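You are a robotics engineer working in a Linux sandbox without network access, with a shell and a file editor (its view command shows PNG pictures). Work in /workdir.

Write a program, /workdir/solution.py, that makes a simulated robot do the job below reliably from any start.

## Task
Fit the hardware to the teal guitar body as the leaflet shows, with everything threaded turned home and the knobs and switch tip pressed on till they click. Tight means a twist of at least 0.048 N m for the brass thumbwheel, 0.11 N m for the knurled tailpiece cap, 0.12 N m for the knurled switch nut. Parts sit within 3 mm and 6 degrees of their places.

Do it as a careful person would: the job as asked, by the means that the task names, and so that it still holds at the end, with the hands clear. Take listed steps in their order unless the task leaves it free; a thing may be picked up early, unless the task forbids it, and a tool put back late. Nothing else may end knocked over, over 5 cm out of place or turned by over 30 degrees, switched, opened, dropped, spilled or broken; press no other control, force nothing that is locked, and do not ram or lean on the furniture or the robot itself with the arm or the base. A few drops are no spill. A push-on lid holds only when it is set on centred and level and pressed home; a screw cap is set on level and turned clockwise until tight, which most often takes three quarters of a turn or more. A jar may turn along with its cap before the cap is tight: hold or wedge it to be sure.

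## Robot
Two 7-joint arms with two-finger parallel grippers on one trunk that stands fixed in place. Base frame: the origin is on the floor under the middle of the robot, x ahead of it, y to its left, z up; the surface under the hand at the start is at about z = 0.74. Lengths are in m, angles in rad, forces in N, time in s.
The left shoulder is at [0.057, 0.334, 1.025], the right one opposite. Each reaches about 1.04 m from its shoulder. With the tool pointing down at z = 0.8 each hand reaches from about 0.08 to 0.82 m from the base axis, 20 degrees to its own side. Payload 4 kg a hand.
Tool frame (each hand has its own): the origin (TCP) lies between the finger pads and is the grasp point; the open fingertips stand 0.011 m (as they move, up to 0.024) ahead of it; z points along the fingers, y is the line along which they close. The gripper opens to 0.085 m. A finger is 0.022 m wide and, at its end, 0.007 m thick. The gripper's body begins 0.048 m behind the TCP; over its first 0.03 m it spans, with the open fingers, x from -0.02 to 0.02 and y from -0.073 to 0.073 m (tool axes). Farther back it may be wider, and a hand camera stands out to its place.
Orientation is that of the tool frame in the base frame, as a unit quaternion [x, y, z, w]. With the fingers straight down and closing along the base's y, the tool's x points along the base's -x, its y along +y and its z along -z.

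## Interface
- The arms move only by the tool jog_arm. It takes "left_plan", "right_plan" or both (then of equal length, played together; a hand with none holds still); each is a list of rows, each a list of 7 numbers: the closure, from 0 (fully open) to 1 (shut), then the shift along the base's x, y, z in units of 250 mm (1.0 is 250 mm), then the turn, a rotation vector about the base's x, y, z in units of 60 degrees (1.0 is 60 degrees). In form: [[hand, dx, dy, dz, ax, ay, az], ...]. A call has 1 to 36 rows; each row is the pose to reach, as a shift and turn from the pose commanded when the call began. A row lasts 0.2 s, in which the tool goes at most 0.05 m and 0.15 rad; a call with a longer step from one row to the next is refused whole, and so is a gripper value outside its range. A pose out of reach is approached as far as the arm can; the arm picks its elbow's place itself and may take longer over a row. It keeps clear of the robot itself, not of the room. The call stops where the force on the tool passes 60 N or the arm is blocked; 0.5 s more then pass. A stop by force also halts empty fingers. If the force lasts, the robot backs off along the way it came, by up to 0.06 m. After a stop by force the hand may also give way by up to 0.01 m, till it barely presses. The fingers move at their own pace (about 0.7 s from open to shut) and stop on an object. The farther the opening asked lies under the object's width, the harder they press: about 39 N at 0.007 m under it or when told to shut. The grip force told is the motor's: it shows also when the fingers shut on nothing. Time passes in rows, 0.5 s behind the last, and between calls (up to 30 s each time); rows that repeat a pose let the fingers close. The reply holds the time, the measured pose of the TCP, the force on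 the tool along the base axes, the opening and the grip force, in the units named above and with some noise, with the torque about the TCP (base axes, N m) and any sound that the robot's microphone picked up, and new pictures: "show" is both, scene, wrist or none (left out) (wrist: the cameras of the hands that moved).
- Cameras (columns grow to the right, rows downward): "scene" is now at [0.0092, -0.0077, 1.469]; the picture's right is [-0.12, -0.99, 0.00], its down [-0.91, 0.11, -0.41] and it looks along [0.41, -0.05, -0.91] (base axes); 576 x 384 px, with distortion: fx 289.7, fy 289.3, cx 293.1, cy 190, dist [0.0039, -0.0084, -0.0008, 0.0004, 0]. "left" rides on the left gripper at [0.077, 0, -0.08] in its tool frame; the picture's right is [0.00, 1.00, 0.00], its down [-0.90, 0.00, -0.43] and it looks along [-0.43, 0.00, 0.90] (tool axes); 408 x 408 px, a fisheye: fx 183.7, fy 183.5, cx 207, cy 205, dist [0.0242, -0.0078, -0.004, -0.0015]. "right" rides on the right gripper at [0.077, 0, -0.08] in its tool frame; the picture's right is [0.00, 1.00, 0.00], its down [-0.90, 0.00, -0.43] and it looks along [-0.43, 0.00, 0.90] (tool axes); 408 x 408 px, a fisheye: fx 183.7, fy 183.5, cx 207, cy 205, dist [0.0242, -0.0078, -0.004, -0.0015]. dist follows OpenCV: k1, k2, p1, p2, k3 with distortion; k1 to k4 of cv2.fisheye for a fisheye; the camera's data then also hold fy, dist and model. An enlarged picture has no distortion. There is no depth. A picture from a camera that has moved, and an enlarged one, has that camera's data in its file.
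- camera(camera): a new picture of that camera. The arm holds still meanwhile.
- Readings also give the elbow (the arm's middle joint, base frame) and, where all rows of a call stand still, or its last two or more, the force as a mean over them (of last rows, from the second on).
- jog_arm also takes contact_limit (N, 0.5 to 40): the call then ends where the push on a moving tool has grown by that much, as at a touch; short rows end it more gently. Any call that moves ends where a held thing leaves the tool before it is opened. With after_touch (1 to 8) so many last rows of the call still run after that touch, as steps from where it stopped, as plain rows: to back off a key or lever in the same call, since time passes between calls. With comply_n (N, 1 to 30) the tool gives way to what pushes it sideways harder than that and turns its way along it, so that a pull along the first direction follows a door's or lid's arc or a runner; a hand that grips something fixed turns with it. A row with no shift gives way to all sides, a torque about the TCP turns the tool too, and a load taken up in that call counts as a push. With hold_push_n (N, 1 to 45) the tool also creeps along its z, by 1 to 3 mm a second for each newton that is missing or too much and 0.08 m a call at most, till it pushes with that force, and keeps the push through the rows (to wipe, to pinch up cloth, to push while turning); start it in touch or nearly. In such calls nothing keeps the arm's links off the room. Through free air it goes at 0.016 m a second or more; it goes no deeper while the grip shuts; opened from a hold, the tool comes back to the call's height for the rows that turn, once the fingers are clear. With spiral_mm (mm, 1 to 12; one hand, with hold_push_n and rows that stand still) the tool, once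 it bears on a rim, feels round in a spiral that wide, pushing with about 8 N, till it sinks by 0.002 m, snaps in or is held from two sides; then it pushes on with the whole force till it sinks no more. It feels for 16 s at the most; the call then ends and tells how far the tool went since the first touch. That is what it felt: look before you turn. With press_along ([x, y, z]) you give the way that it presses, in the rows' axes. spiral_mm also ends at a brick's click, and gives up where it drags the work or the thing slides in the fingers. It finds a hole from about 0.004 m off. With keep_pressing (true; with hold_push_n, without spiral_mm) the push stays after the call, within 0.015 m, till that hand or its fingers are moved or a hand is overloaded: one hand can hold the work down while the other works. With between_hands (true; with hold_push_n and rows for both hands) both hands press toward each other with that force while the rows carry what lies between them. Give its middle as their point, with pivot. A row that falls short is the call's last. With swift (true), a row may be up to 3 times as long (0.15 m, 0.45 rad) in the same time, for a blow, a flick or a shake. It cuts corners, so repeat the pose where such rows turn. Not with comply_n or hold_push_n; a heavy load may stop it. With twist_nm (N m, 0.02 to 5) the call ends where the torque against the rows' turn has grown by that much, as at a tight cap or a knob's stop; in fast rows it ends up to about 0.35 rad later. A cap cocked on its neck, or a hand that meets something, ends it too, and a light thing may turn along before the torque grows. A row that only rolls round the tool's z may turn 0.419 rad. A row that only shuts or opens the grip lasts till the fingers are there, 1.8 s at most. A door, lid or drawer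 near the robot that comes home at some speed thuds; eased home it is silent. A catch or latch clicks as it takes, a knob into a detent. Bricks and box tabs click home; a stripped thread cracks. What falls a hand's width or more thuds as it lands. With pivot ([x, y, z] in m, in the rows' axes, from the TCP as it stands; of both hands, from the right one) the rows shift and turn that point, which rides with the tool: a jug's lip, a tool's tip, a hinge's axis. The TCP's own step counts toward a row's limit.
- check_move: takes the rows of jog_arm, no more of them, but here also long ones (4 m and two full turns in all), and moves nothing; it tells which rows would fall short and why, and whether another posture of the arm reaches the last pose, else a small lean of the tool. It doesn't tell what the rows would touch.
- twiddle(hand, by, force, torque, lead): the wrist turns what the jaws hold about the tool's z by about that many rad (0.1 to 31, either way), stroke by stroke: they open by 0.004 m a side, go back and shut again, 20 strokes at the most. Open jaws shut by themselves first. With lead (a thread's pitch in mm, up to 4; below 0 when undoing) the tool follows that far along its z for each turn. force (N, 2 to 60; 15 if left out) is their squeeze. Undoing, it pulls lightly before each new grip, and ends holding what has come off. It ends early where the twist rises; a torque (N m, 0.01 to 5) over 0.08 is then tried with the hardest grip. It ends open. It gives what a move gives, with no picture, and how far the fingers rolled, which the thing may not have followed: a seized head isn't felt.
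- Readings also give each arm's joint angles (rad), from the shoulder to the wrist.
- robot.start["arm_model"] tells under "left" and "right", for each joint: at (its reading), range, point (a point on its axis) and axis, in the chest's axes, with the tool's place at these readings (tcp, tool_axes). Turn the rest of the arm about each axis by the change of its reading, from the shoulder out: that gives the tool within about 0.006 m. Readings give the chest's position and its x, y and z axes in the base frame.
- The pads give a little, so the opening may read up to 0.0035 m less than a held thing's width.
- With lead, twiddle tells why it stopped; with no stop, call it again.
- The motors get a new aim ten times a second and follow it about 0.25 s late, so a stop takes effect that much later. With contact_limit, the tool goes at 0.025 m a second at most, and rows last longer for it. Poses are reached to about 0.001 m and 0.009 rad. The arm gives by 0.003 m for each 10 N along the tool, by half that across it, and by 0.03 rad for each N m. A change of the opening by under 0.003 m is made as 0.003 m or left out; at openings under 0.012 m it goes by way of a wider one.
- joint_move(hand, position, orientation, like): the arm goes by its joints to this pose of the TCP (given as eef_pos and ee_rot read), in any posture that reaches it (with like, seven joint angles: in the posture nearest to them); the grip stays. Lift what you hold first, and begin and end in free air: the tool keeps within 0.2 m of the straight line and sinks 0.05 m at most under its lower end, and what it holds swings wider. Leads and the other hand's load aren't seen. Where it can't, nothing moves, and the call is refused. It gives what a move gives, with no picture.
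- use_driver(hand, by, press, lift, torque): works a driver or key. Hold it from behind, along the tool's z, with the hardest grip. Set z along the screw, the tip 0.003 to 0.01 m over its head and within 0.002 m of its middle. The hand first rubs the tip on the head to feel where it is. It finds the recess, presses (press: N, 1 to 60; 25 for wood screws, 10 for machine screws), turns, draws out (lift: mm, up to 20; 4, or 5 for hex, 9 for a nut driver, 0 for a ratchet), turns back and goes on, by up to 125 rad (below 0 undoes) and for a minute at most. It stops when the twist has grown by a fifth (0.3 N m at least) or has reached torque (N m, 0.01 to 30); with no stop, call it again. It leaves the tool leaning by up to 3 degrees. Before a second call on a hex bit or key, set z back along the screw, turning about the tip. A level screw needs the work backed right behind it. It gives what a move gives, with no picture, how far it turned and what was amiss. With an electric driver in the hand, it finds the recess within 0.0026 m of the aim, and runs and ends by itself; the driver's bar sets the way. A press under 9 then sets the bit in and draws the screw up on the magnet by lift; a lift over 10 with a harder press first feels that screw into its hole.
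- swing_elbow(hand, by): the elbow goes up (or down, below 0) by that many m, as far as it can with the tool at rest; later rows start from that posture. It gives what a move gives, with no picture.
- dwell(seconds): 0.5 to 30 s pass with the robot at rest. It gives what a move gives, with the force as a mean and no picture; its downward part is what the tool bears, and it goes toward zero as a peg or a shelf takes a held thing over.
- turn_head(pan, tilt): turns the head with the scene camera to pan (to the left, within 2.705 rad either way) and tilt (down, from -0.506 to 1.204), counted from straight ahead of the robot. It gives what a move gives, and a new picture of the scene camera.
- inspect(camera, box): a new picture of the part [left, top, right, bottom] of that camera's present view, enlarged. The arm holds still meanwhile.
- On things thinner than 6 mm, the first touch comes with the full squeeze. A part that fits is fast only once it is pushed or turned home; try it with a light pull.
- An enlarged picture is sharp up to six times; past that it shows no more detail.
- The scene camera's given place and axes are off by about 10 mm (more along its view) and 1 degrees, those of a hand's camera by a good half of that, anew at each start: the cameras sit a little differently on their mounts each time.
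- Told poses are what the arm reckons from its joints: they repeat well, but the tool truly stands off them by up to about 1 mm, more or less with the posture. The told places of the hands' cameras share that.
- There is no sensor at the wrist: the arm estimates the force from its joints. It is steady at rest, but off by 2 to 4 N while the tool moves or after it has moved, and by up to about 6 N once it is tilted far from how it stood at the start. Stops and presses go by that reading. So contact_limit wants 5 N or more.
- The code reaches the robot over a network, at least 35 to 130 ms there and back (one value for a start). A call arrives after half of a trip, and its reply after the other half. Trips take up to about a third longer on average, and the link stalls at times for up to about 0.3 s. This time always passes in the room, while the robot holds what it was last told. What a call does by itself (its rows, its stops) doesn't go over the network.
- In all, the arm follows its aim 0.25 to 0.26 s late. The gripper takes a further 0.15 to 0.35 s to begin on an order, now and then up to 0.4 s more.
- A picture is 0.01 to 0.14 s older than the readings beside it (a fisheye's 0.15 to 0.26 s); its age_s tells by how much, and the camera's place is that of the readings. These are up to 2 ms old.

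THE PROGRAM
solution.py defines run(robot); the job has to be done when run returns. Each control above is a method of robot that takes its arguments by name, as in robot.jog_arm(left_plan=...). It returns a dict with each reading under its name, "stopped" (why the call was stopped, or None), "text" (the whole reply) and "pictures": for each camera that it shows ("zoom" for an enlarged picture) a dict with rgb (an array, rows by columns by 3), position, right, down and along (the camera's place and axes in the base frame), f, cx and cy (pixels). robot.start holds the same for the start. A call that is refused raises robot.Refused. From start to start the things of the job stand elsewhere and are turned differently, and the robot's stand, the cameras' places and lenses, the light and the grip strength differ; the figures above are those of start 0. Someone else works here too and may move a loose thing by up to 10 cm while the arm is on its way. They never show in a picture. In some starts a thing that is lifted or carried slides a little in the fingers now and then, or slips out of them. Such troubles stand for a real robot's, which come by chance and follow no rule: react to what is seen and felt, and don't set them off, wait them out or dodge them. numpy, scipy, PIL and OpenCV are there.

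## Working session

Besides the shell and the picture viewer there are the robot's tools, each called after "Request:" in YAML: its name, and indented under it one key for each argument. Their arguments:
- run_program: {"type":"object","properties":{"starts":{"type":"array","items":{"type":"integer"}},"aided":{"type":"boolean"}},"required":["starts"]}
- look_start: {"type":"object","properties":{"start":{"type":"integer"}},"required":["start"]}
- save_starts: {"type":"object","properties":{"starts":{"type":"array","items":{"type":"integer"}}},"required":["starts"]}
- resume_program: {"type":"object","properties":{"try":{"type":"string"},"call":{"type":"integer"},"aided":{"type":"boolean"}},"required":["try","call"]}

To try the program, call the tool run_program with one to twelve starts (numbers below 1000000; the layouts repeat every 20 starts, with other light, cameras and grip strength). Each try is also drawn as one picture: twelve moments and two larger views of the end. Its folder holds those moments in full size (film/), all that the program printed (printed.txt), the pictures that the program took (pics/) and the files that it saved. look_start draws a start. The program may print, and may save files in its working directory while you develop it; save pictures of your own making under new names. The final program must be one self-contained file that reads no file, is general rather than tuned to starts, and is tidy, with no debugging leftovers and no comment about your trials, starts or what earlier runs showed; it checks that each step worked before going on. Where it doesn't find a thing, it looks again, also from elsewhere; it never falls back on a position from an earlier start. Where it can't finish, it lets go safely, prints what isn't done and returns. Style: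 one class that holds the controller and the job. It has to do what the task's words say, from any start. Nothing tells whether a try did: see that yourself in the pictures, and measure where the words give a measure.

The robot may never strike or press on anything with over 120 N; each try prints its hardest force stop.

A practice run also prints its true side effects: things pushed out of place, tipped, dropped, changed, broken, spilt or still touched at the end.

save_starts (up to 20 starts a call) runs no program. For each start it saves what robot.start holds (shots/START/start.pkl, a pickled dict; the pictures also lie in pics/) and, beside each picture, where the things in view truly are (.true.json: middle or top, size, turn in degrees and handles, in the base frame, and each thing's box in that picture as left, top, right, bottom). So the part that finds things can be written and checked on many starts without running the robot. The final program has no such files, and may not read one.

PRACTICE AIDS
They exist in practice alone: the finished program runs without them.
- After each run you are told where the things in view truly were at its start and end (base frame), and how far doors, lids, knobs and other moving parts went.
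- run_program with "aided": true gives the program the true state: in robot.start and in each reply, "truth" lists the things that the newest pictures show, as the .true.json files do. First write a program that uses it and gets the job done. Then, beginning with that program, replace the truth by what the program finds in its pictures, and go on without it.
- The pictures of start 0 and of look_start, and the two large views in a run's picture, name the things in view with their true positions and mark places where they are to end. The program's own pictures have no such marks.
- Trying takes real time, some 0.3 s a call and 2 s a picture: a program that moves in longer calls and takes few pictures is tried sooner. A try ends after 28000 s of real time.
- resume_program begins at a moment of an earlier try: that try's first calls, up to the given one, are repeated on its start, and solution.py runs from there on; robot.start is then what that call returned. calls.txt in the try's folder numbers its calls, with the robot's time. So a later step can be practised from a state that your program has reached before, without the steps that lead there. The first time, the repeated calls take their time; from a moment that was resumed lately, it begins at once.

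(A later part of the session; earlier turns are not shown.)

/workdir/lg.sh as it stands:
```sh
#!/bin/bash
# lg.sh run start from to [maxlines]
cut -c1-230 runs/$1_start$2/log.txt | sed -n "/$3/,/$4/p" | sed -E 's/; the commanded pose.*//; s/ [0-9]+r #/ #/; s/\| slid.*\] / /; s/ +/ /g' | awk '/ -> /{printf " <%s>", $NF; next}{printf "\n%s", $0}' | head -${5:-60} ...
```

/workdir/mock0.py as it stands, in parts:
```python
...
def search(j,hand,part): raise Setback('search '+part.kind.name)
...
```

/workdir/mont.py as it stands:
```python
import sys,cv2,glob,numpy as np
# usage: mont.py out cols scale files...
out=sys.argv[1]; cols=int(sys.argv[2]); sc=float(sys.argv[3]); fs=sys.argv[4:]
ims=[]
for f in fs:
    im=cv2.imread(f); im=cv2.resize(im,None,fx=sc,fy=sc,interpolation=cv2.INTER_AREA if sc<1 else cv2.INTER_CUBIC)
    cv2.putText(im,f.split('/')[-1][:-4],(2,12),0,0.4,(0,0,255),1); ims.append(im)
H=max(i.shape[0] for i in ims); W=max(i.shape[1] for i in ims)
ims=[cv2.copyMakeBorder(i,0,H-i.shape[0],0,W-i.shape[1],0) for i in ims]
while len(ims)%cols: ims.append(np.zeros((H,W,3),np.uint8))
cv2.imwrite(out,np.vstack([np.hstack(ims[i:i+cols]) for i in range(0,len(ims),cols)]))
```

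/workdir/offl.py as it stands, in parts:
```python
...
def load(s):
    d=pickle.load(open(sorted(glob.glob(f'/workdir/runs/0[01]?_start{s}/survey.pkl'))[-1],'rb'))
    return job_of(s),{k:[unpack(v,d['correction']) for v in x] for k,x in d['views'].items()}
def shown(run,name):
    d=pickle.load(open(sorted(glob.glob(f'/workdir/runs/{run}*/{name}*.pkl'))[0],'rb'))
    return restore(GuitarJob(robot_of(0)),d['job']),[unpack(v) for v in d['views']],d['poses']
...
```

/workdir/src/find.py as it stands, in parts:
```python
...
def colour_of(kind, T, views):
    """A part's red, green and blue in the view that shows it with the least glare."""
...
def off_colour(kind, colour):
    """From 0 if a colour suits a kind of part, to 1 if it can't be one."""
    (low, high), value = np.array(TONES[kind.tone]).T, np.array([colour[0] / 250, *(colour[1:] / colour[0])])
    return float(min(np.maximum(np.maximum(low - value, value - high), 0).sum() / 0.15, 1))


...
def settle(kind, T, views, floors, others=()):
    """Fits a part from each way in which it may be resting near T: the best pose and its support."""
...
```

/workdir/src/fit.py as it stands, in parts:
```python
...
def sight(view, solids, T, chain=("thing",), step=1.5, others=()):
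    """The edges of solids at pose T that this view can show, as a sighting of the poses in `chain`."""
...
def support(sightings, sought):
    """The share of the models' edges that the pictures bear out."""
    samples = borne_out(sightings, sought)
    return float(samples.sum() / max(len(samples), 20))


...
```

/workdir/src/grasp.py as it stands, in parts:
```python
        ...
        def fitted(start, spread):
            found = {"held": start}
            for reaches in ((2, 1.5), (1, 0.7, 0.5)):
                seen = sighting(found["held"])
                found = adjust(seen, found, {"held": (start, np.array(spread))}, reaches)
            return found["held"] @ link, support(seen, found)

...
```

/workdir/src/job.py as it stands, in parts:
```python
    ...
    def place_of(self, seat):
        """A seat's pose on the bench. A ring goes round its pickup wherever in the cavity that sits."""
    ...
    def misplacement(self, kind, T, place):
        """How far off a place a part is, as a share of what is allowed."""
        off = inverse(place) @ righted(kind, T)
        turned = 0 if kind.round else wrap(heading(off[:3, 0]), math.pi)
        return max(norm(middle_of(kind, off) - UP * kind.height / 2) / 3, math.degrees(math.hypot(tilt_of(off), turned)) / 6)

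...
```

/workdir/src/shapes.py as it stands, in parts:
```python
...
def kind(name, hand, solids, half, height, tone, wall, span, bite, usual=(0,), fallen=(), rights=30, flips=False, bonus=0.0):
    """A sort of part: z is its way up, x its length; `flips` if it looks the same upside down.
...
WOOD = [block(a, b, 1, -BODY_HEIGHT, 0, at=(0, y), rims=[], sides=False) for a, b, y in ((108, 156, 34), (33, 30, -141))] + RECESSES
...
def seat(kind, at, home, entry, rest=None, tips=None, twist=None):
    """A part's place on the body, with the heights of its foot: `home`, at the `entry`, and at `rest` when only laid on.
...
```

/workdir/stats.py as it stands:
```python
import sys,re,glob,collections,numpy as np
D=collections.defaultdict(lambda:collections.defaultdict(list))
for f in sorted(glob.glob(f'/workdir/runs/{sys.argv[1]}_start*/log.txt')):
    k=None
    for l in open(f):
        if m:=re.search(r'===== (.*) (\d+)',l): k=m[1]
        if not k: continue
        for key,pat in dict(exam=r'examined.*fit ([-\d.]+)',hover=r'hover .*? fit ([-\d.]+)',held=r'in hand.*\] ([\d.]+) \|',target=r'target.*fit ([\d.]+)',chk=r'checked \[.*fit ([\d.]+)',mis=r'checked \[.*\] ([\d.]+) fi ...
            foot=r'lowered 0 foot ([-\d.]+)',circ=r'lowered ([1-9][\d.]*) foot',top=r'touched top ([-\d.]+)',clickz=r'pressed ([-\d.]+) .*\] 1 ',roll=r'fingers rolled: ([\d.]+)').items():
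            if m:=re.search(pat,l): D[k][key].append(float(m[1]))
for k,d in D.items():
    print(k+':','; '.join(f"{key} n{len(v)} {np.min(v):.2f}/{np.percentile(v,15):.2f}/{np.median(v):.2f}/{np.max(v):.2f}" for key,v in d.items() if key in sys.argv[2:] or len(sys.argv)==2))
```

View /tmp/m.png

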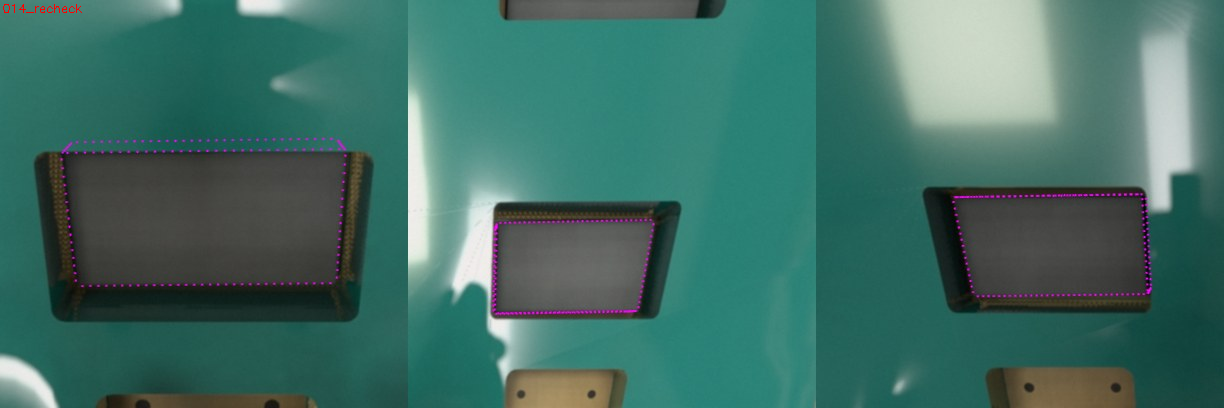

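```bash
cd /workdir && cat > /tmp/null.py <<'E'
exec(open('/workdir/offl.py').read())
import re,collections
R=collections.defaultdict(list)
for s in map(int,sys.argv[1:]):
    idx=None; first=False
    for l in open(f'/workdir/runs/025_start{s}/log.txt'):
        if m:=re.search(r'===== (.*) (\d+)',l): idx=int(m[2]); first=True
        m=re.search(r'-> (\d+_(target|check))',l)
        if m and (m[2]=='check' or first):
            first=False
            j,views,poses=shown(f'025_start{s}',m[1]); seat=j.seats[idx]; kind=seat.kind
            T=j.place_of(seat); others=[(WOOD,j.body)]+j.fitted(seat)
            if m[2]=='target': p,f=settle(kind,T,views,[T[2,3]],others)
            else: p=poses[0]; f=support([sight(v,kind.solids,p,step=1.2 if kind.round else 2.5,others=others) for v in views],{'thing':p})
            R[kind.name,m[2]].append((f,off_colour(kind,colour_of(kind,p,views)),j.misplacement(kind,p,T)))
pickle.dump(dict(R),open(f'/tmp/null{sys.argv[1]}.pkl','wb'))
E
(python3 /tmp/null.py 32 33 34 35 36 37 & python3 /tmp/null.py 38 39 40 41 42 43; wait); python3 - <<'E'
import pickle,numpy as np
A,B=(pickle.load(open(f'/tmp/null{n}.pkl','rb')) for n in (32,38))
for k in A:
    v=np.array(A[k]+B[k])
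    if k[1]=='target': o=np.argsort(-v[:,0])[:4]
    else: o=np.argsort(v[:,0]-.25*v[:,1])[:3]
    print(k,len(v),' '.join('%.2f/c%.1f/m%.1f'%tuple(x) for x in v[o]),'| col ok %d'%(v[:,1]<.3).sum())
E
```

```text
Traceback (most recent call last):
  File "/tmp/null.py", line 11, in <module>
    j,views,poses=shown(f'025_start{s}',m[1]); seat=j.seats[idx]; kind=seat.kind
                  ~~~~~^^^^^^^^^^^^^^^^^^^^^^
  File "<string>", line 21, in shown
  File "/tmp/lib_8865.py", line 993, in __init__
    self.seats = leaflet_steps()
                 ~~~~~~~~~~~~~^^
  File "/tmp/lib_8865.py", line 400, in leaflet_steps
    return ([seat(PAD, at, -CAVITY_DEPTH, 0) for at in (BRIDGE_CAVITY, NECK_CAVITY)]
             ~~~~^^^^^^^^^^^^^^^^^^^^^^^^^^^
TypeError: 'Record' object is not callable
Traceback (most recent call last):
  File "/tmp/null.py", line 11, in <module>
    j,views,poses=shown(f'025_start{s}',m[1]); seat=j.seats[idx]; kind=seat.kind
                  ~~~~~^^^^^^^^^^^^^^^^^^^^^^
  File "<string>", line 21, in shown
  File "/tmp/lib_8866.py", line 993, in __init__
    self.seats = leaflet_steps()
                 ~~~~~~~~~~~~~^^
  File "/tmp/lib_8866.py", line 400, in leaflet_steps
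    return ([seat(PAD, at, -CAVITY_DEPTH, 0) for at in (BRIDGE_CAVITY, NECK_CAVITY)]
             ~~~~^^^^^^^^^^^^^^^^^^^^^^^^^^^
TypeError: 'Record' object is not callable
Traceback (most recent call last):
  File "<stdin>", line 2, in <module>
  File "<stdin>", line 2, in <genexpr>
FileNotFoundError: [Errno 2] No such file or directory: '/tmp/null32.pkl'
```

```bash
cd /workdir && sed -i 's/seat=j.seats/st=j.seats/; s/kind=seat.kind/kind=st.kind/; s/place_of(seat)/place_of(st)/; s/fitted(seat)/fitted(st)/' /tmp/null.py && (python3 /tmp/null.py 32 33 34 35 36 37 & python3 /tmp/null.py 38 39 40 41 42 43; wait); cat > /tmp/null2.py <<'E'
import pickle,numpy as np
A,B=(pickle.load(open(f'/tmp/null{n}.pkl','rb')) for n in (32,38))
for k in A:
    v=np.array(A[k]+B[k])
    if k[1]=='target': o=np.argsort(-v[:,0])[:4]
    else: o=np.argsort(v[:,0]-.25*v[:,1])[:3]
    print(k,len(v),' '.join('%.2f/c%.1f/m%.1f'%tuple(x) for x in v[o]),'| col ok %d'%(v[:,1]<.3).sum())
E
python3 /tmp/null2.py
```

```text
('foam pad', 'target') 24 0.81/c1.0/m1.3 0.80/c0.7/m0.5 0.79/c0.8/m0.9 0.78/c1.0/m1.3 | col ok 0
('foam pad', 'check') 25 0.54/c0.0/m0.3 0.57/c0.0/m0.0 0.59/c0.0/m0.2 | col ok 25
('black pickup', 'target') 11 0.40/c0.5/m30.0 0.39/c0.5/m30.0 0.36/c0.4/m30.0 0.31/c0.4/m30.0 | col ok 0
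('black pickup', 'check') 11 0.83/c0.1/m0.4 0.82/c0.1/m0.1 0.81/c0.0/m0.6 | col ok 11
('silver pickup', 'target') 11 0.27/c0.7/m1.5 0.25/c0.9/m1.5 0.24/c0.8/m0.4 0.24/c0.8/m0.3 | col ok 0
('silver pickup', 'check') 11 0.80/c0.0/m0.6 0.84/c0.0/m0.2 0.84/c0.0/m0.4 | col ok 11
('pickup ring', 'target') 22 0.41/c1.0/m1.1 0.40/c1.0/m1.3 0.40/c1.0/m1.0 0.39/c1.0/m1.5 | col ok 0
('pickup ring', 'check') 21 0.82/c0.0/m0.3 0.85/c0.0/m0.2 0.87/c0.0/m0.4 | col ok 21
('thumbwheel', 'target') 20 0.33/c1.0/m0.5 0.31/c1.0/m0.3 0.30/c1.0/m0.7 0.30/c1.0/m1.7 | col ok 0
('thumbwheel', 'check') 20 0.80/c0.0/m0.4 0.80/c0.0/m0.8 0.81/c0.0/m0.4 | col ok 20
('tailpiece', 'target') 10 0.19/c1.0/m1.7 0.18/c1.0/m0.2 0.17/c1.0/m0.1 0.16/c1.0/m0.2 | col ok 0
('tailpiece', 'check') 10 0.78/c0.0/m0.2 0.78/c0.0/m0.2 0.79/c0.0/m0.2 | col ok 10
('saddle bridge', 'target') 10 0.17/c1.0/m0.4 0.16/c1.0/m0.3 0.16/c1.0/m0.3 0.16/c1.0/m0.2 | col ok 0
('saddle bridge', 'check') 10 0.84/c0.0/m0.1 0.84/c0.0/m0.2 0.86/c0.0/m0.2 | col ok 10
('tailpiece cap', 'target') 20 0.35/c0.0/m2.4 0.35/c0.0/m2.0 0.32/c0.0/m1.2 0.32/c0.0/m0.9 | col ok 20
('tailpiece cap', 'check') 20 0.63/c0.0/m0.2 0.78/c0.0/m0.3 0.81/c0.0/m0.1 | col ok 20
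('jack plate', 'target') 10 0.20/c0.0/m0.6 0.16/c0.0/m0.4 0.16/c0.0/m0.3 0.16/c0.0/m0.2 | col ok 10
('jack plate', 'check') 10 0.85/c0.0/m0.2 0.89/c0.0/m0.4 0.91/c0.0/m0.2 | col ok 10
('switch washer', 'target') 10 0.30/c1.0/m0.5 0.29/c1.0/m0.5 0.29/c1.0/m0.6 0.28/c1.0/m0.3 | col ok 0
('switch washer', 'check') 10 0.88/c0.0/m0.2 0.89/c0.0/m0.2 0.91/c0.0/m0.3 | col ok 10
('switch nut', 'target') 10 0.41/c0.0/m1.9 0.41/c0.0/m1.5 0.40/c0.0/m1.6 0.40/c0.0/m1.4 | col ok 10
('switch nut', 'check') 10 0.89/c0.0/m0.6 0.90/c0.0/m0.6 0.90/c0.0/m0.7 | col ok 10
('amber knob', 'target') 20 0.20/c1.0/m0.2 0.20/c1.0/m0.3 0.17/c1.0/m0.4 0.16/c1.0/m0.4 | col ok 0
('amber knob', 'check') 20 0.86/c0.0/m0.5 0.89/c0.0/m0.3 0.89/c0.0/m0.3 | col ok 20
('black knob', 'target') 20 0.18/c1.0/m0.2 0.18/c1.0/m0.4 0.15/c1.0/m0.6 0.15/c1.0/m0.3 | col ok 0
('black knob', 'check') 20 0.79/c0.0/m0.4 0.79/c0.0/m0.5 0.87/c0.3/m0.3 | col ok 15
('switch tip', 'target') 10 0.46/c0.0/m0.8 0.42/c0.0/m0.1 0.41/c0.0/m0.3 0.40/c0.0/m0.3 | col ok 10
('switch tip', 'check') 9 0.84/c0.0/m0.2 0.90/c0.0/m0.2 0.90/c0.0/m0.2 | col ok 9
```

```bash
cd /workdir && ./lg.sh 025 35 "===== pickup ring 5" "XXXX" 40
```

```text
[311s #237] ===== pickup ring 5
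[316s #243] target [-0.07 -0.23 0.53] -0.01 fit 0.92 <033_target>
[316s #243] pickup [ 0.74 0.23 0.65 0. 0. -3.14] 0.71
[324s #249] examined pickup ring [ 577.48 -205. 750.78] [-0.03 0.12 -0.12] tilt 0.00 fit 0.81 colour 0.00 <034_examine>
[329s #252] hover [-0.02 -0.05 0.78] fit 0.94 yaw, tip 1.57 [-0. 0. -0.] cost 0.31 (56.6, 46.6) True depth 7.40 <035_hover>
[332s #254] gripped 47.20 43.00 short 0.30 [ 0.11 -0.01 -0.4 -0.02 0.18 0.08]
[335s #256] jog_arm ['stopped in row 9 (right hand): the held thing left the tool
[335s #256] SETBACK the pickup ring slipped out of the fingers 
[349s #268] found pickup ring [ 503.19 -130.49 773.39] tilt 23.23 fit 0.50 effort 2 <036_search>
[367s #274] target [ 0.16 -0.07 -0.48] -0.03 fit 0.91 <037_target>
[367s #274] pickup [ 0.73 0.2 0.96 0. 0. -3.14] 0.72
[374s #280] examined pickup ring [ 503.18 -130.28 774.2 ] [-0.01 0.21 0.81] tilt 24.71 fit 0.46 colour 0.00 <038_examine>
[374s #280] SETBACK the pickup ring isn't where it was expected  <039_search> <040_search> <041_search> <042_search> <043_search>
[488s #381] SETBACK the pickup ring wasn't found 
[504s #392] found pickup ring [ 509.37 -129.39 755.82] tilt 9.28 fit 0.42 effort 1 <044_search>
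[512s #398] target [-0.06 0.2 -0.09] 0.02 fit 0.93 <045_target>
[512s #398] pickup [ 0.78 0.22 0.8 -0. 0. -3.14] 0.70
[518s #404] examined pickup ring [ 510.05 -125.35 758.2 ] [0.68 4.04 2.37] tilt 9.62 fit 0.36 colour 0.00 <046_examine>
[518s #404] SETBACK the pickup ring isn't where it was expected 
[532s #415] found pickup ring [ 504.28 -129.95 771.94] tilt 19.88 fit 0.47 effort 2 <047_search>
[555s #421] target [-0.26 -0.11 -0.04] 0.04 fit 0.96 <048_target>
[555s #421] pickup [ 0.84 0.25 0.79 -0. 0. -3.14] 0.73
[562s #427] examined pickup ring [ 503.17 -130.77 773.1 ] [-1.11 -0.81 1.16] tilt 19.95 fit 0.43 colour 0.00 <049_examine>
[562s #427] SETBACK the pickup ring isn't where it was expected 
[576s #438] found pickup ring [ 509.33 -129.44 755.95] tilt 8.58 fit 0.42 effort 1 <050_search>
[584s #444] target [ 0.3 0.11 -0.38] -0.05 fit 0.90 <051_target>
[584s #444] pickup [ 0.79 0.23 1.19 -0. -0. -3.14] 0.73
[591s #450] examined pickup ring [ 509.85 -125.4 758.36] [0.52 4.03 2.41] tilt 9.58 fit 0.36 colour 0.00 <052_examine>
[591s #450] SETBACK the pickup ring isn't where it was expected  <053_search>
[632s #479] found pickup ring [638.81 27.23 765.1 ] tilt 60.54 fit 0.67 effort 2 <054_search>
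[668s #485] examined pickup ring [636.53 18.99 743.07] [ -2.28 -8.24 -22.03] tilt 0.00 fit 0.09 colour 0.05 <055_examine>
[668s #485] SETBACK the pickup ring isn't where it was expected  <056_search> <057_search> <058_search> <059_search> <060_search>
[777s #586] SETBACK the pickup ring wasn't found 
[793s #597] found pickup ring [672. -17.56 822.23] tilt 18.84 fit 0.36 effort 2 <061_search>
[820s #603] target [-0.17 1.18 -0.08] 0.05 fit 0.64 <062_target>
[820s #603] pickup [ 0.79 -0.88 1.01 -0. -0. -3.14] 0.76
[827s #609] examined pickup ring [671.83 -17.63 752.65] [ -0.16 -0.07 -69.58] tilt 0.00 fit 0.29 colour 0.00 <063_examine>
[827s #609] SETBACK the pickup ring isn't where it was expected 
[841s #620] found pickup ring [673. 55.82 746.17] tilt 6.36 fit 0.41 effort 1 <064_search>
```

```bash
cd /workdir && python3 mont.py /tmp/m.png 1 1.4 runs/025_start35/038_examine.jpg
```

```text
(no output)
```

View /tmp/m.png

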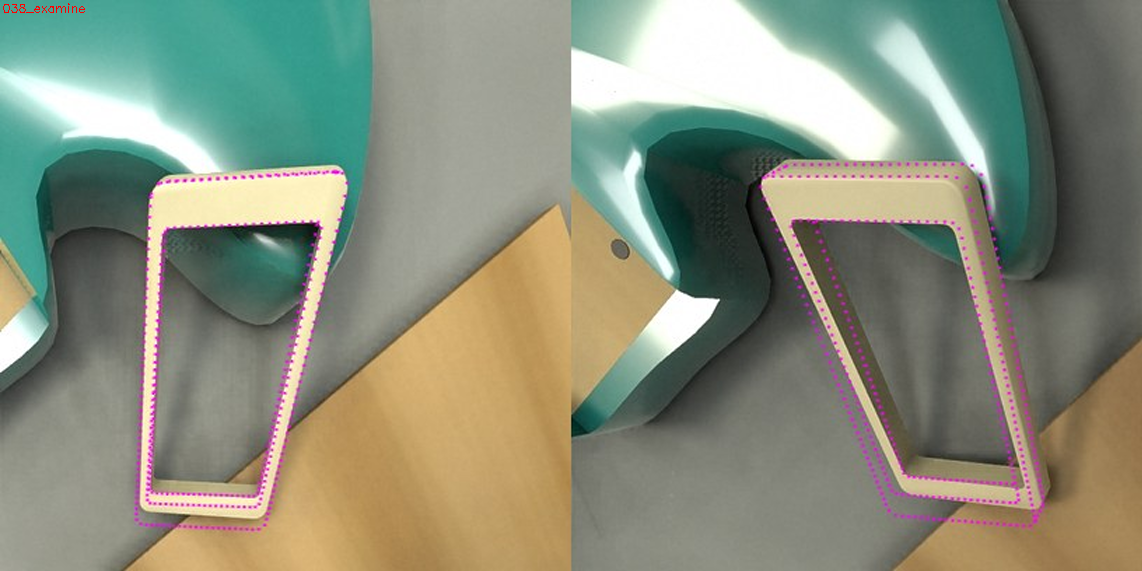

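```bash
cd /workdir && ./lg.sh 025 43 "===== switch tip 19" "XXXX" 100 | cut -c1-200
```

```text
[1359s #747] ===== switch tip 19
[1370s #754] target [ 0.6 1. -0.92] -0.00 fit 0.76 <121_target>
[1377s #760] examined switch tip [ 363.44 -280.91 755.33] [ 0.41 -0.14 -0.38] tilt 0.00 fit 0.88 colour 0.00 <122_examine>
[1381s #763] hover [-0.72 -0.12 0.06] fit 0.89 yaw, tip 0.79 [-0. 0.21 -0. ] cost 2.83 (20, 10) True depth 13.70 <123_hover>
[1384s #765] gripped 10.00 43.80 short -0.00 [ 0.24 -0.05 -0.19 -0.1 -0.02 -0.07]
[1390s #769] in hand [-0.18 0.05 -0.18] [-0.11 1.1 -0. ] 0.90 0.93 w 10.00 <124_held>
[1390s #769] target [ 0.02 -0.03 0.02] -0.00 fit 0.69 <125_target>
[1392s #770] over entry [-1.17 -0.05 -7.64 0.12 0.22 0.24] yaw 1.05
[1394s #771] lowered 0 foot 24.40 wanted 21.50 [ 0.17 -0.06] [0.1, 1.8, 1.4] 10.00
[1398s #773] lowered 1.20 foot 24.40 wanted 21.50 [-0.13 0.14] [0.0, 1.2, 0.0] 10.00
[1400s #774] pushed 20.40 [-0.3, 2.1, 23.7] 0
[1409s #780] touched top -3.66 -0.46
[1409s #780] SETBACK the switch tip has come off 
[1423s #792] found switch tip [415.1 56.72 787.59] tilt 90.00 fit 0.74 effort 1 <126_search>
[1437s #798] examined switch tip [415.01 56.7 788.02] [-0.08 -0.01 0.43] tilt 90.00 fit 0.88 colour 0.00 <127_examine>
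[1437s #798] SETBACK the switch tip can't be slid 
[1456s #806] examined switch tip [415.14 56.61 787.94] [ 0.12 -0.1 -0.08] tilt 90.00 fit 0.90 colour 0.00 <128_examine>
[1466s #809] dragged [27.5 -5.25 0. ] [ 0.22 0.13 -5.8 ] [-0.1, 0.8, -0.1]
[1468s #810] SETBACK there was no room for the fingers at the switch tip 
[1478s #818] examined switch tip [433.28 43.97 783.46] [-9.36 -7.39 -4.47] tilt 92.17 fit 0.44 colour 1.00 <129_examine>
[1478s #818] SETBACK the switch tip isn't where it was expected 
[1491s #829] found switch tip [414.2 56.56 787.97] tilt 90.00 fit 0.77 effort 1 <130_search>
[1502s #835] examined switch tip [414.36 56.4 787.59] [ 0.16 -0.17 -0.38] tilt 90.00 fit 0.86 colour 0.00 <131_examine>
[1512s #838] dragged [-15.54 -3.81 0. ] [ 3.52 1.1 -1.07] [4.1, 3.1, 6.2]
[1513s #839] SETBACK there was no room for the fingers at the switch tip 
[1528s #848] examined switch tip [409.44 55.48 787.59] [10.62 2.89 0.01] tilt 90.00 fit 0.91 colour 0.00 <132_examine>
[1528s #848] SETBACK the switch tip can't be slid 
[1546s #856] examined switch tip [409.51 55.4 787.76] [ 0.07 -0.08 0.16] tilt 90.00 fit 0.90 colour 0.00 <133_examine>
[1557s #859] dragged [-27.86 -2.76 0. ] [ 0.23 1.25 -0.26] [-0.2, 1.4, 7.9]
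[1558s #860] SETBACK there was no room for the fingers at the switch tip 
[1569s #868] examined switch tip [389.01 60.66 786.64] [ 7.37 8.03 -1.12] tilt 90.00 fit 0.24 colour 1.00 <134_examine>
[1569s #868] SETBACK the switch tip isn't where it was expected 
[1581s #879] found switch tip [404.73 55.13 787.67] tilt 90.00 fit 0.81 effort 1 <135_search>
[1595s #885] examined switch tip [404.81 55.26 788.16] [0.09 0.12 0.49] tilt 90.00 fit 0.90 colour 0.00 <136_examine>
[1607s #888] dragged [-28. -0.12 0. ] [ 3.18 0.99 -1.4 ] [3.0, 2.3, 6.4]
[1608s #889] SETBACK there was no room for the fingers at the switch tip 
[1618s #897] examined switch tip [386.79 54.59 788.21] [ 9.97 -0.54 0.05] tilt 72.80 fit 0.46 colour 0.00 <137_examine>
[1618s #897] SETBACK the switch tip isn't where it was expected 
[1630s #908] found switch tip [393.65 55.96 788.44] tilt 90.00 fit 0.80 effort 1 <138_search>
[1639s #914] examined switch tip [394.08 56.13 787.96] [ 0.43 0.16 -0.48] tilt 90.00 fit 0.90 colour 0.00 <139_examine>
[1643s #917] hover [ 0.1 -0.02 0.49] fit 0.97 yaw, tip 0.34 [-0. 0.21 0. ] cost 30.01 (14.4, 10) False depth 9.23 <140_hover>
[1646s #919] gripped 9.20 43.30 short 0.39 [ 0.04 0.24 -0.39 0.16 0.25 -0.21]
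[1647s #920] setting down switch tip lean 68.18 tilt 10.07 fall 1.50 yaw, tip 2.09 [-0. -1.19 0. ] [ 521.05 -217.38 769.61] cost 2.63
[1656s #922] jog_arm ['stopped in row 7 (right hand): the arm was blocked (upper arm on something outside)
[1659s #923] jog_arm ['stopped in row 10 (right hand): the arm was blocked (upper arm on something outside)
[1662s #924] jog_arm ['stopped in row 9 (right hand): the arm was blocked (upper arm on something outside)
[1662s #924] touched down 12.23 [-0.616, 1.576, -1.093, 1.047, 0.188, 1.518, 2.016] 9.20 [2.1, 1.0, -1.1]
[1672s #928] unwound [-0.625, 1.539, -1.108, 1.023, 0.166, 1.574, 1.997] [-0.038, 0.295, -0.466, 1.569, 0.134, 1.311, 0.175]
[1680s #934] target [-0.22 -0.18 0.14] -0.00 fit 0.77 <141_target>
[1687s #940] examined switch tip [ 524.58 -214.78 749.05] [ 4.8 -7.56 -6.97] tilt 0.00 fit 0.42 colour 0.00 <142_examine>
[1687s #940] SETBACK the switch tip isn't where it was expected  <143_search> <144_search> <145_search> <146_search> <147_search>
[1760s #1041] SETBACK the switch tip wasn't found 
[1776s #1052] found switch tip [ 526.34 -218.31 751.42] tilt 90.00 fit 0.66 effort 1 <148_search>
[1786s #1058] examined switch tip [ 526.56 -218.17 751.91] [0.22 0.14 0.48] tilt 90.00 fit 0.85 colour 0.00 <149_examine>
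[1790s #1061] hover [-0.32 0.25 0.44] fit 0.88 yaw, tip 2.09 [0. 0.21 0. ] cost 27.14 (20, 10) False depth 8.67 <150_hover>
[1790s #1061] SETBACK the switch tip lies the other way round 
[1806s #1071] examined switch tip [ 526.32 -218.34 752.17] [ 0.08 -0.43 -0.18] tilt 90.00 fit 0.90 colour 0.00 <151_examine>
[1811s #1074] hover [ 0.31 -0.53 0.26] fit 0.77 yaw, tip -1.05 [-0. 0.21 0. ] cost 26.39 (20, 10) False depth 8.67 <152_hover>
[1814s #1076] gripped 9.20 43.50 short 0.18 [-0.41 -0.09 -0.18 -0.06 -0.21 0.06]
[1815s #1077] setting down switch tip lean 68.18 tilt 9.60 fall 3.98 yaw, tip 2.09 [ 0. -1.19 0. ] [ 521.75 -218.57 769.61] cost 2.62
[1828s #1080] jog_arm ['stopped in row 8 (right hand): the arm was blocked (upper arm on something outside)
[1830s #1081] touched down 9.10 [-0.613, 1.58, -1.07, 1.038, 0.164, 1.524, 2.035] 9.20 [0.7, 0.5, -2.0]
[1839s #1085] unwound [-0.62, 1.571, -1.086, 1.016, 0.141, 1.58, 2.011] [-0.031, 0.293, -0.457, 1.567, 0.133, 1.314, 0.176]
[1847s #1091] target [-0.53 0.29 0.37] 0.00 fit 0.75 <153_target>
[1853s #1097] examined switch tip [ 522.24 -212.85 753.58] [ 4.52 -7.18 -2.43] tilt 0.00 fit 0.43 colour 0.00 <154_examine>
[1853s #1097] SETBACK the switch tip isn't where it was expected 
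[1865s #1108] found switch tip [ 521.68 -211.28 750.14] tilt 99.85 fit 0.64 effort 2 <155_search>
[1878s #1114] examined switch tip [ 521.21 -210.51 751.65] [-0.47 0.77 1.52] tilt 90.00 fit 0.76 colour 0.00 <156_examine>
[1886s #1117] hover [-0.03 0.27 0.43] fit 0.88 yaw, tip 2.10 [-0. 0.21 -0. ] cost 27.90 (20, 10) False depth 8.67 <157_hover>
[1886s #1117] SETBACK the switch tip lies the other way round 
[1900s #1126] examined switch tip [ 521.29 -210.42 752.28] [ 0.11 -0.18 0.19] tilt 90.00 fit 0.76 colour 0.00 <158_examine>
[1905s #1129] hover [ 0.37 -0.66 0.36] fit 0.80 yaw, tip -1.04 [-0. 0.21 0. ] cost 26.08 (20, 10) False depth 8.67 <159_hover>
[1907s #1131] gripped 9.20 43.70 short 0.20 [ 0.19 0.07 -0.21 -0.03 0.22 0.17]
[1908s #1132] setting down switch tip lean 68.18 tilt 10.04 fall 3.23 yaw, tip 2.09 [ 0. -1.19 0. ] [ 521.61 -218.34 769.61] cost 2.62
[1919s #1134] jog_arm ['stopped in row 13 (right hand): the arm was blocked (upper arm on something outside)
[1919s #1134] SETBACK the right arm was stopped: stopped in row 13 (right hand): the arm was blocked (upper arm on something outside)
[1922s #1136] setting down switch tip lean 68.18 tilt 10.04 fall 3.23 yaw, tip 2.09 [ 0. -1.19 0. ] [ 521.61 -218.34 769.61] cost 2.62
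[1926s #1137] jog_arm ['stopped in row 15 (right hand): the arm was blocked (upper arm on something outside)
[1926s #1137] SETBACK the right arm was stopped: stopped in row 15 (right hand): the arm was blocked (upper arm on something outside)
[1930s #1139] setting down switch tip lean 68.18 tilt 10.04 fall 3.23 yaw, tip 2.09 [ 0. -1.19 0. ] [ 521.61 -218.34 769.61] cost 2.62
[1934s #1140] jog_arm ['stopped in row 16 (right hand): the arm was blocked (upper arm on something outside)
[1934s #1140] SETBACK the right arm was stopped: stopped in row 16 (right hand): the arm was blocked (upper arm on something outside)
[1938s #1142] setting down switch tip lean 68.18 tilt 10.04 fall 3.23 yaw, tip 2.09 [ 0. -1.19 0. ] [ 521.61 -218.34 769.61] cost 2.62
[1942s #1143] jog_arm ['stopped in row 17 (right hand): the arm was blocked (upper arm on something outside)
[1942s #1143] SETBACK the right arm was stopped: stopped in row 17 (right hand): the arm was blocked (upper arm on something outside)
[1945s #1145] setting down switch tip lean 68.18 tilt 10.04 fall 3.23 yaw, tip 2.09 [ 0. -1.19 0. ] [ 521.61 -218.34 769.61] cost 2.62
[1950s #1146] jog_arm ['stopped in row 18 (right hand): the arm was blocked (upper arm on something outside)
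[1950s #1146] SETBACK the right arm was stopped: stopped in row 18 (right hand): the arm was blocked (upper arm on something outside)
[1953s #1148] setting down switch tip lean 68.18 tilt 10.04 fall 3.23 yaw, tip 2.09 [ 0. -1.19 0. ] [ 521.61 -218.34 769.61] cost 2.62
[1959s #1150] jog_arm ['stopped in row 5 (right hand): the arm was blocked (upper arm on something outside)
[1962s #1151] jog_arm ['stopped in row 11 (right hand): the arm was blocked (upper arm on something outside)
[1964s #1152] jog_arm ['stopped in row 10 (right hand): the arm was blocked (upper arm on something outside)
[1964s #1152] touched down 13.41 [-0.618, 1.576, -1.103, 1.042, 0.201, 1.524, 2.016] 9.20 [0.9, 0.2, -1.1]
[1974s #1156] unwound [-0.627, 1.538, -1.119, 1.021, 0.176, 1.578, 1.997] [-0.002, 0.29, -0.419, 1.566, 0.122, 1.316, 0.188]
[1981s #1162] target [ 0.75 -0.42 0.01] 0.00 fit 0.76 <160_target>
[1989s #1168] examined switch tip [ 528.38 -218.8 755.63] [ 7.34 -10.13 -0.38] tilt 2.58 fit 0.19 colour 0.07 <161_examine>
[1989s #1168] SETBACK the switch tip isn't where it was expected 
[2000s #1179] found switch tip [ 535.27 -232.45 751.38] tilt 90.00 fit 0.69 effort 1 <162_search>
[2012s #1185] examined switch tip [ 535.19 -232.14 751.9 ] [-0.08 0.3 0.52] tilt 90.00 fit 0.91 colour 0.00 <163_examine>
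```

```bash
cd /workdir && python3 stats.py 025 foot circ top clickz; for f in runs/025_start*/log.txt runs/018_start*/log.txt; do sed -n '/===== switch tip/,$p' $f | grep "lowered\|pushed\|touched top\|pressed" | cut -d']' -f2- | cut -c1-60 | tr '\n' '|'; echo; done; grep -B8 -A4 "fell 102" runs/025_start40/log.txt | cut -c1-250
```

```text
foam pad: foot n23 -9.46/-9.11/-8.27/-6.01
black pickup: foot n11 -15.30/-14.87/-14.39/-13.95
silver pickup: foot n11 -14.84/-14.68/-14.42/-14.03
pickup ring: foot n21 -0.89/-0.15/0.60/3.13
thumbwheel: foot n20 5.56/6.28/6.54/7.46
tailpiece: foot n10 2.60/2.92/3.20/4.37
saddle bridge: foot n10 7.45/7.74/8.37/8.97
tailpiece cap: foot n20 22.23/22.42/22.59/23.33
jack plate: foot n10 -18.60/-18.42/-17.46/-12.90
switch washer: foot n10 0.54/1.38/1.91/4.12
switch nut: foot n10 6.90/7.11/7.46/7.84; circ n10 1.20/1.20/1.20/1.20
amber knob: foot n20 3.25/3.39/3.73/15.90; top n20 -0.98/-0.51/-0.23/0.96; clickz n20 -2.39/-2.32/-1.87/-0.84; circ n3 1.20/1.20/1.20/1.20
black knob: foot n20 2.77/3.21/3.77/15.23; top n20 -1.28/-0.86/-0.53/0.61; clickz n20 -2.80/-2.47/-2.04/-0.89; circ n4 1.20/1.20/1.20/1.20
switch tip: foot n10 20.54/20.68/20.88/24.40; circ n1 1.20/1.20/1.20/1.20; top n1 -3.66/-3.66/-3.66/-3.66
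 lowered 0 foot 20.74 wanted 21.50 [0.41 0.04] [-3.0, -0.8, | pushed 12.54 [-6.0, -2.7, 13.5] 1|
 lowered 0 foot 20.84 wanted 21.50 [-0.01 -0.45] [-1.2, -0.6| pushed 11.84 [-1.9, -2.0, 12.8] 1|
 lowered 0 foot 20.81 wanted 21.50 [0.33 0.41] [-0.9, -1.6, | pushed 12.51 [-3.1, -4.4, 16.8] 1|

 lowered 0 foot 22.52 wanted 21.50 [0.35 0.04] [0.4, 1.4, 6.| pushed 15.02 [-1.4, -2.1, 20.5] 1|
 lowered 0 foot 21.29 wanted 21.50 [ 0.06 -0.06] [0.2, -0.1,| pushed 13.19 [-2.4, -1.6, 13.7] 1|
 lowered 0 foot 21.36 wanted 21.50 [-0.13 -0.02] [-0.5, -1.6| pushed 13.16 [-3.7, -3.7, 20.5] 1|

 lowered 0 foot 20.64 wanted 21.50 [-0.22  0.19] [-1.4, -0.3| pushed 12.44 [-6.4, -2.2, 18.8] 1|
 lowered 0 foot 20.91 wanted 21.50 [0.13 0.31] [0.0, 0.8, 4.| pushed 12.91 [-2.8, -2.5, 15.6] 1|
 lowered 0 foot 20.54 wanted 21.50 [0.12 0.08] [-1.5, 0.5, 3| pushed 12.14 [-4.6, -2.0, 15.8] 1|
 lowered 0 foot 24.40 wanted 21.50 [ 0.17 -0.06] [0.1, 1.8, | lowered 1.20 foot 24.40 wanted 21.50 [-0.13  0.14] [0.0, 1.| pushed 20.40 [-0.3, 2.1, 23.7] 0| touched top -3.66 -0.46|
 lowered 0 foot 20.46 wanted 21.50 [0.24 0.12] [-0.6, 0.5, 2| touched top 3.73| pressed -2.87 [-0.7, 0.2, 9.7] 1 None|
 lowered 0 foot 20.88 wanted 21.50 [-0.24  0.17] [0.7, -0.9,| touched top 6.46| pressed 2.36 [1.7, -1.0, 11.6] 0 None| pressed -1.94 [0.7, -0.7, 9.1] 1 None|
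 lowered 0 foot 20.85 wanted 21.50 [-0.13  0.22] [0.7, -0.5,| touched top 4.57| pressed -1.83 [-0.6, -0.5, 9.6] 1 None|
 lowered 0 foot 20.79 wanted 21.50 [-0.06 -0.19] [0.7, 0.6, | touched top -2.46| pressed -9.56 [0.4, -0.6, 7.3] 0 None| pressed -9.66 [-1.3, -2.6, 14.6] 0 None| pressed -9.66 [-3.1, -4.4, 21.9] 0 None| pressed -9.66 [-4.2, -6.3, 29.4] 0 None| pressed -9.76 [-6.4, -8.7, 36.7] 0 None| pressed -9.76 [-7.5, -10.3, 43.6] 0 None|
 lowered 0 foot 20.60 wanted 21.50 [-0.09 -0.04] [0.4, -0.4,| touched top -3.26| pressed -9.86 [0.6, -0.7, 11.4] 0 None| pressed -9.86 [-1.0, -2.7, 19.5] 0 None| pressed -9.86 [-2.4, -4.8, 27.7] 0 None| pressed -9.96 [-3.5, -6.5, 35.6] 0 None| pressed -9.96 [-5.3, -8.6, 43.5] 0 None|

 lowered 0 foot 21.25 wanted 21.50 [ 0.73 -0.27] [-2.7, -0.8| touched top -3.11| pressed -8.41 [-0.9, -2.9, 11.7] 0 None| pressed -8.51 [-2.5, -5.0, 20.2] 0 None| pressed -8.51 [-3.9, -6.7, 28.9] 0 None| pressed -8.61 [-5.2, -8.6, 37.5] 0 None| pressed -8.61 [-6.7, -10.4, 46.1] 0 None|
 lowered 0 foot 20.64 wanted 21.50 [-0.08  0.06] [0.0, 0.0, | touched top -2.93| pressed -9.13 [-2.6, -1.4, 7.9] 0 None| pressed -9.23 [-5.0, -2.6, 15.6] 0 None| pressed -9.23 [-7.0, -4.1, 23.6] 0 None| pressed -9.23 [-8.8, -5.6, 31.2] 0 None| pressed -9.33 [-10.8, -7.0, 39.0] 0 None| pressed -9.33 [-12.7, -8.4, 46.7] 0 None|
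 lowered 0 foot 20.70 wanted 21.50 [0.09 0.16] [-0.6, -0.4, | touched top 3.37| pressed -2.13 [-0.7, -2.1, 10.7] 1 None|
 lowered 0 foot 22.92 wanted 21.50 [-0.63 -0.34] [1.2, -0.2,| touched top -2.90| pressed -9.50 [-1.6, -2.2, 9.7] 0 None| pressed -9.50 [-3.0, -4.4, 16.6] 0 None| pressed -9.60 [-4.9, -6.4, 23.6] 0 None| pressed -9.60 [-6.3, -8.8, 30.8] 0 None| pressed -9.60 [-7.4, -10.2, 36.0] 0 None| pressed -9.70 [-8.8, -12.0, 42.9] 0 None|
 lowered 0 foot 20.68 wanted 21.50 [-0.32  0.03] [-0.2, 0.6,| touched top -3.29| pressed -9.29 [-1.5, -1.2, 9.2] 0 None| pressed -9.29 [-3.1, -3.6, 17.5] 0 None| pressed -9.29 [-4.6, -5.7, 25.5] 0 None| pressed -9.39 [-5.8, -7.6, 33.4] 0 None| pressed -9.39 [-7.2, -9.6, 41.3] 0 None|
 lowered 0 foot 20.67 wanted 21.50 [ 0.74 -0.08] [-0.6, 0.0,| touched top -2.98| pressed -9.48 [-2.1, -0.8, 7.1] 0 None| pressed -9.48 [-3.9, -2.5, 13.7] 0 None| pressed -9.58 [-5.5, -4.1, 20.1] 0 None| pressed -9.58 [-7.0, -5.8, 25.8] 0 None| pressed -9.58 [-8.8, -6.4, 32.4] 0 None| pressed -9.58 [-10.6, -8.3, 38.8] 0 None| lowered 0 foot 23.11 wanted 21.50 [0.3  0.31] [-1.6, 1.3, 1| touched top -3.85| pressed -9.65 [-1.7, -0.8, 6.5] 0 None| pressed -9.65 [-3.3, -2.5, 13.1] 0 None| pressed -9.75 [-3.5, -4.0, 19.2] 0 None| pressed -9.75 [-5.5, -5.5, 25.6] 0 None| pressed -9.75 [-7.0, -7.4, 32.0] 0 None| pressed -9.85 [-8.9, -9.0, 38.4] 0 None|
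[1248s 1646r #648] ===== black knob 17
[1254s 1654r #654] target [-0.58 -0.07 -0.58] 0.01 fit 0.80
[1254s 1654r #654]   -> 105_target
[1262s 1663r #660] examined black knob [333.2  422.53 755.41] [-0.47  0.16 -0.88] tilt 0.00 fit 0.89 colour 0.00
[1262s 1663r #660]   -> 106_examine
[1266s 1667r #663] hover [-0.25  0.09  0.33] fit 0.84 yaw, tip -0.26 [-0.    0.21 -0.  ] cost 2.82 (33.5, 23.5) True depth 15.02
[1266s 1667r #663]   -> 107_hover
[1269s 1669r #665] gripped 23.20 34.10 short 0.34 [-0.26  0.29 -0.32 -0.04  0.1  -0.09]
[1274s 1674r #667] SETBACK the left arm fell 102 mm short 
[1289s 1687r #671] unwound [3.051, -1.103, 1.616, 1.845, 1.007, 1.578, -0.606] [2.726, -0.286, 2.384, 1.634, 0.201, 1.304, 0.15]
[1289s 1687r #671] setting down black knob lean 11.90 tilt 0.00 fall 0.00 yaw, tip -0.52 [-0.    0.21 -0.  ] [485.74 307.31 775.37] cost 0.50
[1295s 1694r #673] touched down 0.18 [2.782, -0.888, 2.445, 1.74, 0.721, 1.009, -0.159] 23.20 [-2.7, -0.3, 1.7]
[1307s 1703r #677] unwound [2.761, -0.848, 2.407, 1.731, 0.691, 1.061, -0.138] [-0.194, 0.281, -0.545, 1.599, 0.155, 1.306, 0.154]
```

```bash
cd /workdir && grep -B2 "unwound" runs/025_start*/log.txt | grep -v "^--" | sed 's/runs.025_//; s/log.txt//' | cut -c1-200 | grep -v start43; python3 mont.py /tmp/m.png 1 1.0 runs/025_start43/film.png; python3 -c "
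from PIL import Image; print(Image.open('/workdir/runs/025_start43/film.png').size)"; ls runs/025_start43/film
```

```text
start36/-[851s 1108r #481] setting down tailpiece cap lean 68.18 tilt 21.82 fall 0.00 yaw, tip -1.31 [ 0.   -1.19 -0.  ] [596.5  497.05 769.95] cost 1.33
start36/-[856s 1115r #483] touched down 1.67 [-0.775, 1.388, -0.016, 0.942, -0.939, 1.639, 2.45] 16.10 [-1.1, -4.0, 3.4]
start36/:[867s 1125r #487] unwound [-0.794, 1.346, -0.016, 0.932, -0.927, 1.679, 2.41] [0.384, 0.216, 0.424, 1.651, -0.089, 1.293, 0.412]
start38/-[592s 779r #359] setting down tailpiece lean 48.03 tilt 41.97 fall 0.40 yaw, tip -2.36 [ 0.84 -0.    0.  ] [565.41 283.41 777.18] cost 9.17
start38/-[597s 787r #361] touched down 0.53 [-0.916, 1.136, -0.866, 2.121, 0.281, -0.178, 2.628] 14.40 [-2.3, -1.9, 5.5]
start38/:[609s 797r #365] unwound [-0.977, 1.096, -0.895, 2.15, 0.293, -0.136, 2.618] [-0.443, 0.358, -0.913, 1.595, 0.29, 1.33, 0.023]
start40/-[1269s 1669r #665] gripped 23.20 34.10 short 0.34 [-0.26  0.29 -0.32 -0.04  0.1  -0.09]
start40/-[1274s 1674r #667] SETBACK the left arm fell 102 mm short 
start40/:[1289s 1687r #671] unwound [3.051, -1.103, 1.616, 1.845, 1.007, 1.578, -0.606] [2.726, -0.286, 2.384, 1.634, 0.201, 1.304, 0.15]
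start40/-[1289s 1687r #671] setting down black knob lean 11.90 tilt 0.00 fall 0.00 yaw, tip -0.52 [-0.    0.21 -0.  ] [485.74 307.31 775.37] cost 0.50
start40/-[1295s 1694r #673] touched down 0.18 [2.782, -0.888, 2.445, 1.74, 0.721, 1.009, -0.159] 23.20 [-2.7, -0.3, 1.7]
start40/:[1307s 1703r #677] unwound [2.761, -0.848, 2.407, 1.731, 0.691, 1.061, -0.138] [-0.194, 0.281, -0.545, 1.599, 0.155, 1.306, 0.154]
start42/-[871s 1138r #471] setting down tailpiece cap lean 68.18 tilt 21.97 fall 0.00 yaw, tip -1.83 [ 0.   -1.19 -0.  ] [566.25 322.47 769.45] cost 2.05
start42/-[876s 1145r #473] touched down 1.79 [-0.545, 1.41, -0.276, 0.937, -0.585, 1.658, 2.431] 15.90 [0.9, 0.0, 6.6]
start42/:[888s 1156r #477] unwound [-0.562, 1.372, -0.283, 0.916, -0.581, 1.709, 2.4] [-0.321, 0.323, -0.75, 1.588, 0.223, 1.319, 0.089]
start42/-[1586s 2117r #844] setting down switch tip lean 68.18 tilt 9.96 fall 3.62 yaw, tip 2.09 [-0.   -1.19  0.  ] [ 521.16 -318.43  769.01] cost 3.54
start42/-[1597s 2135r #847] touched down -0.73 [-0.73, 1.742, -1.368, 0.871, 0.478, 1.794, 1.957] 9.20 [-2.6, -0.8, 3.3]
start42/:[1607s 2143r #851] unwound [-0.728, 1.695, -1.379, 0.836, 0.447, 1.847, 1.941] [-0.319, 0.284, -0.637, 1.609, 0.176, 1.307, 0.129]
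(1280, 1000)
00_0s.png
01_60s.png
02_130s.png
03_183s.png
04_288s.png
05_454s.png
06_704s.png
07_938s.png
08_1189s.png
09_1393s.png
10_1724s.png
11_2072s.png
```

View /workdir/runs/025_start43/film.png

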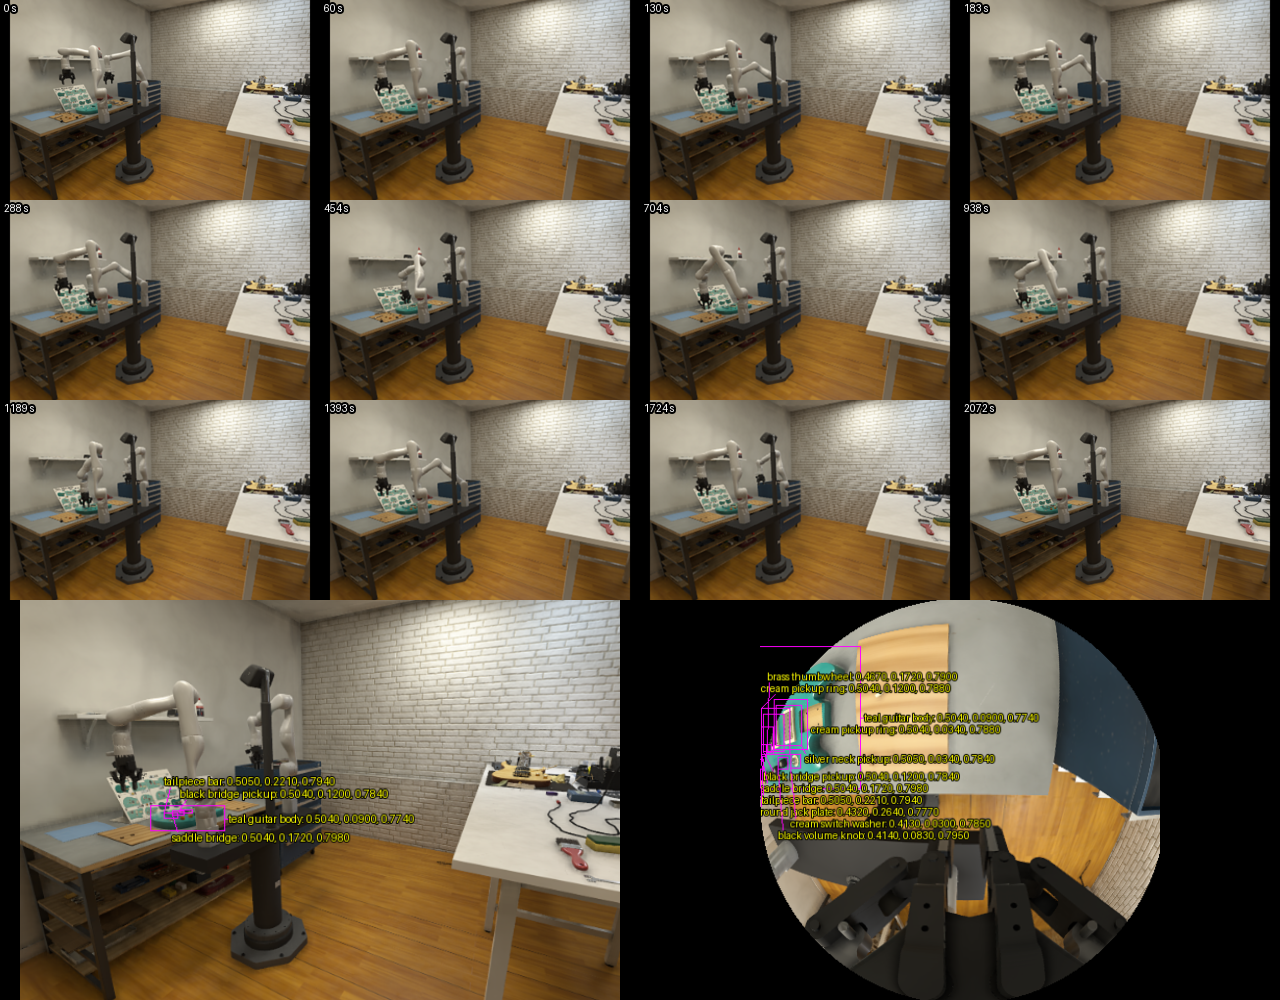

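```bash
cd /workdir && python3 mont.py /tmp/m.png 2 1.0 runs/025_start43/124_held.jpg runs/025_start43/125_target.jpg runs/025_start43/127_examine.jpg
```

```text
(no output)
```

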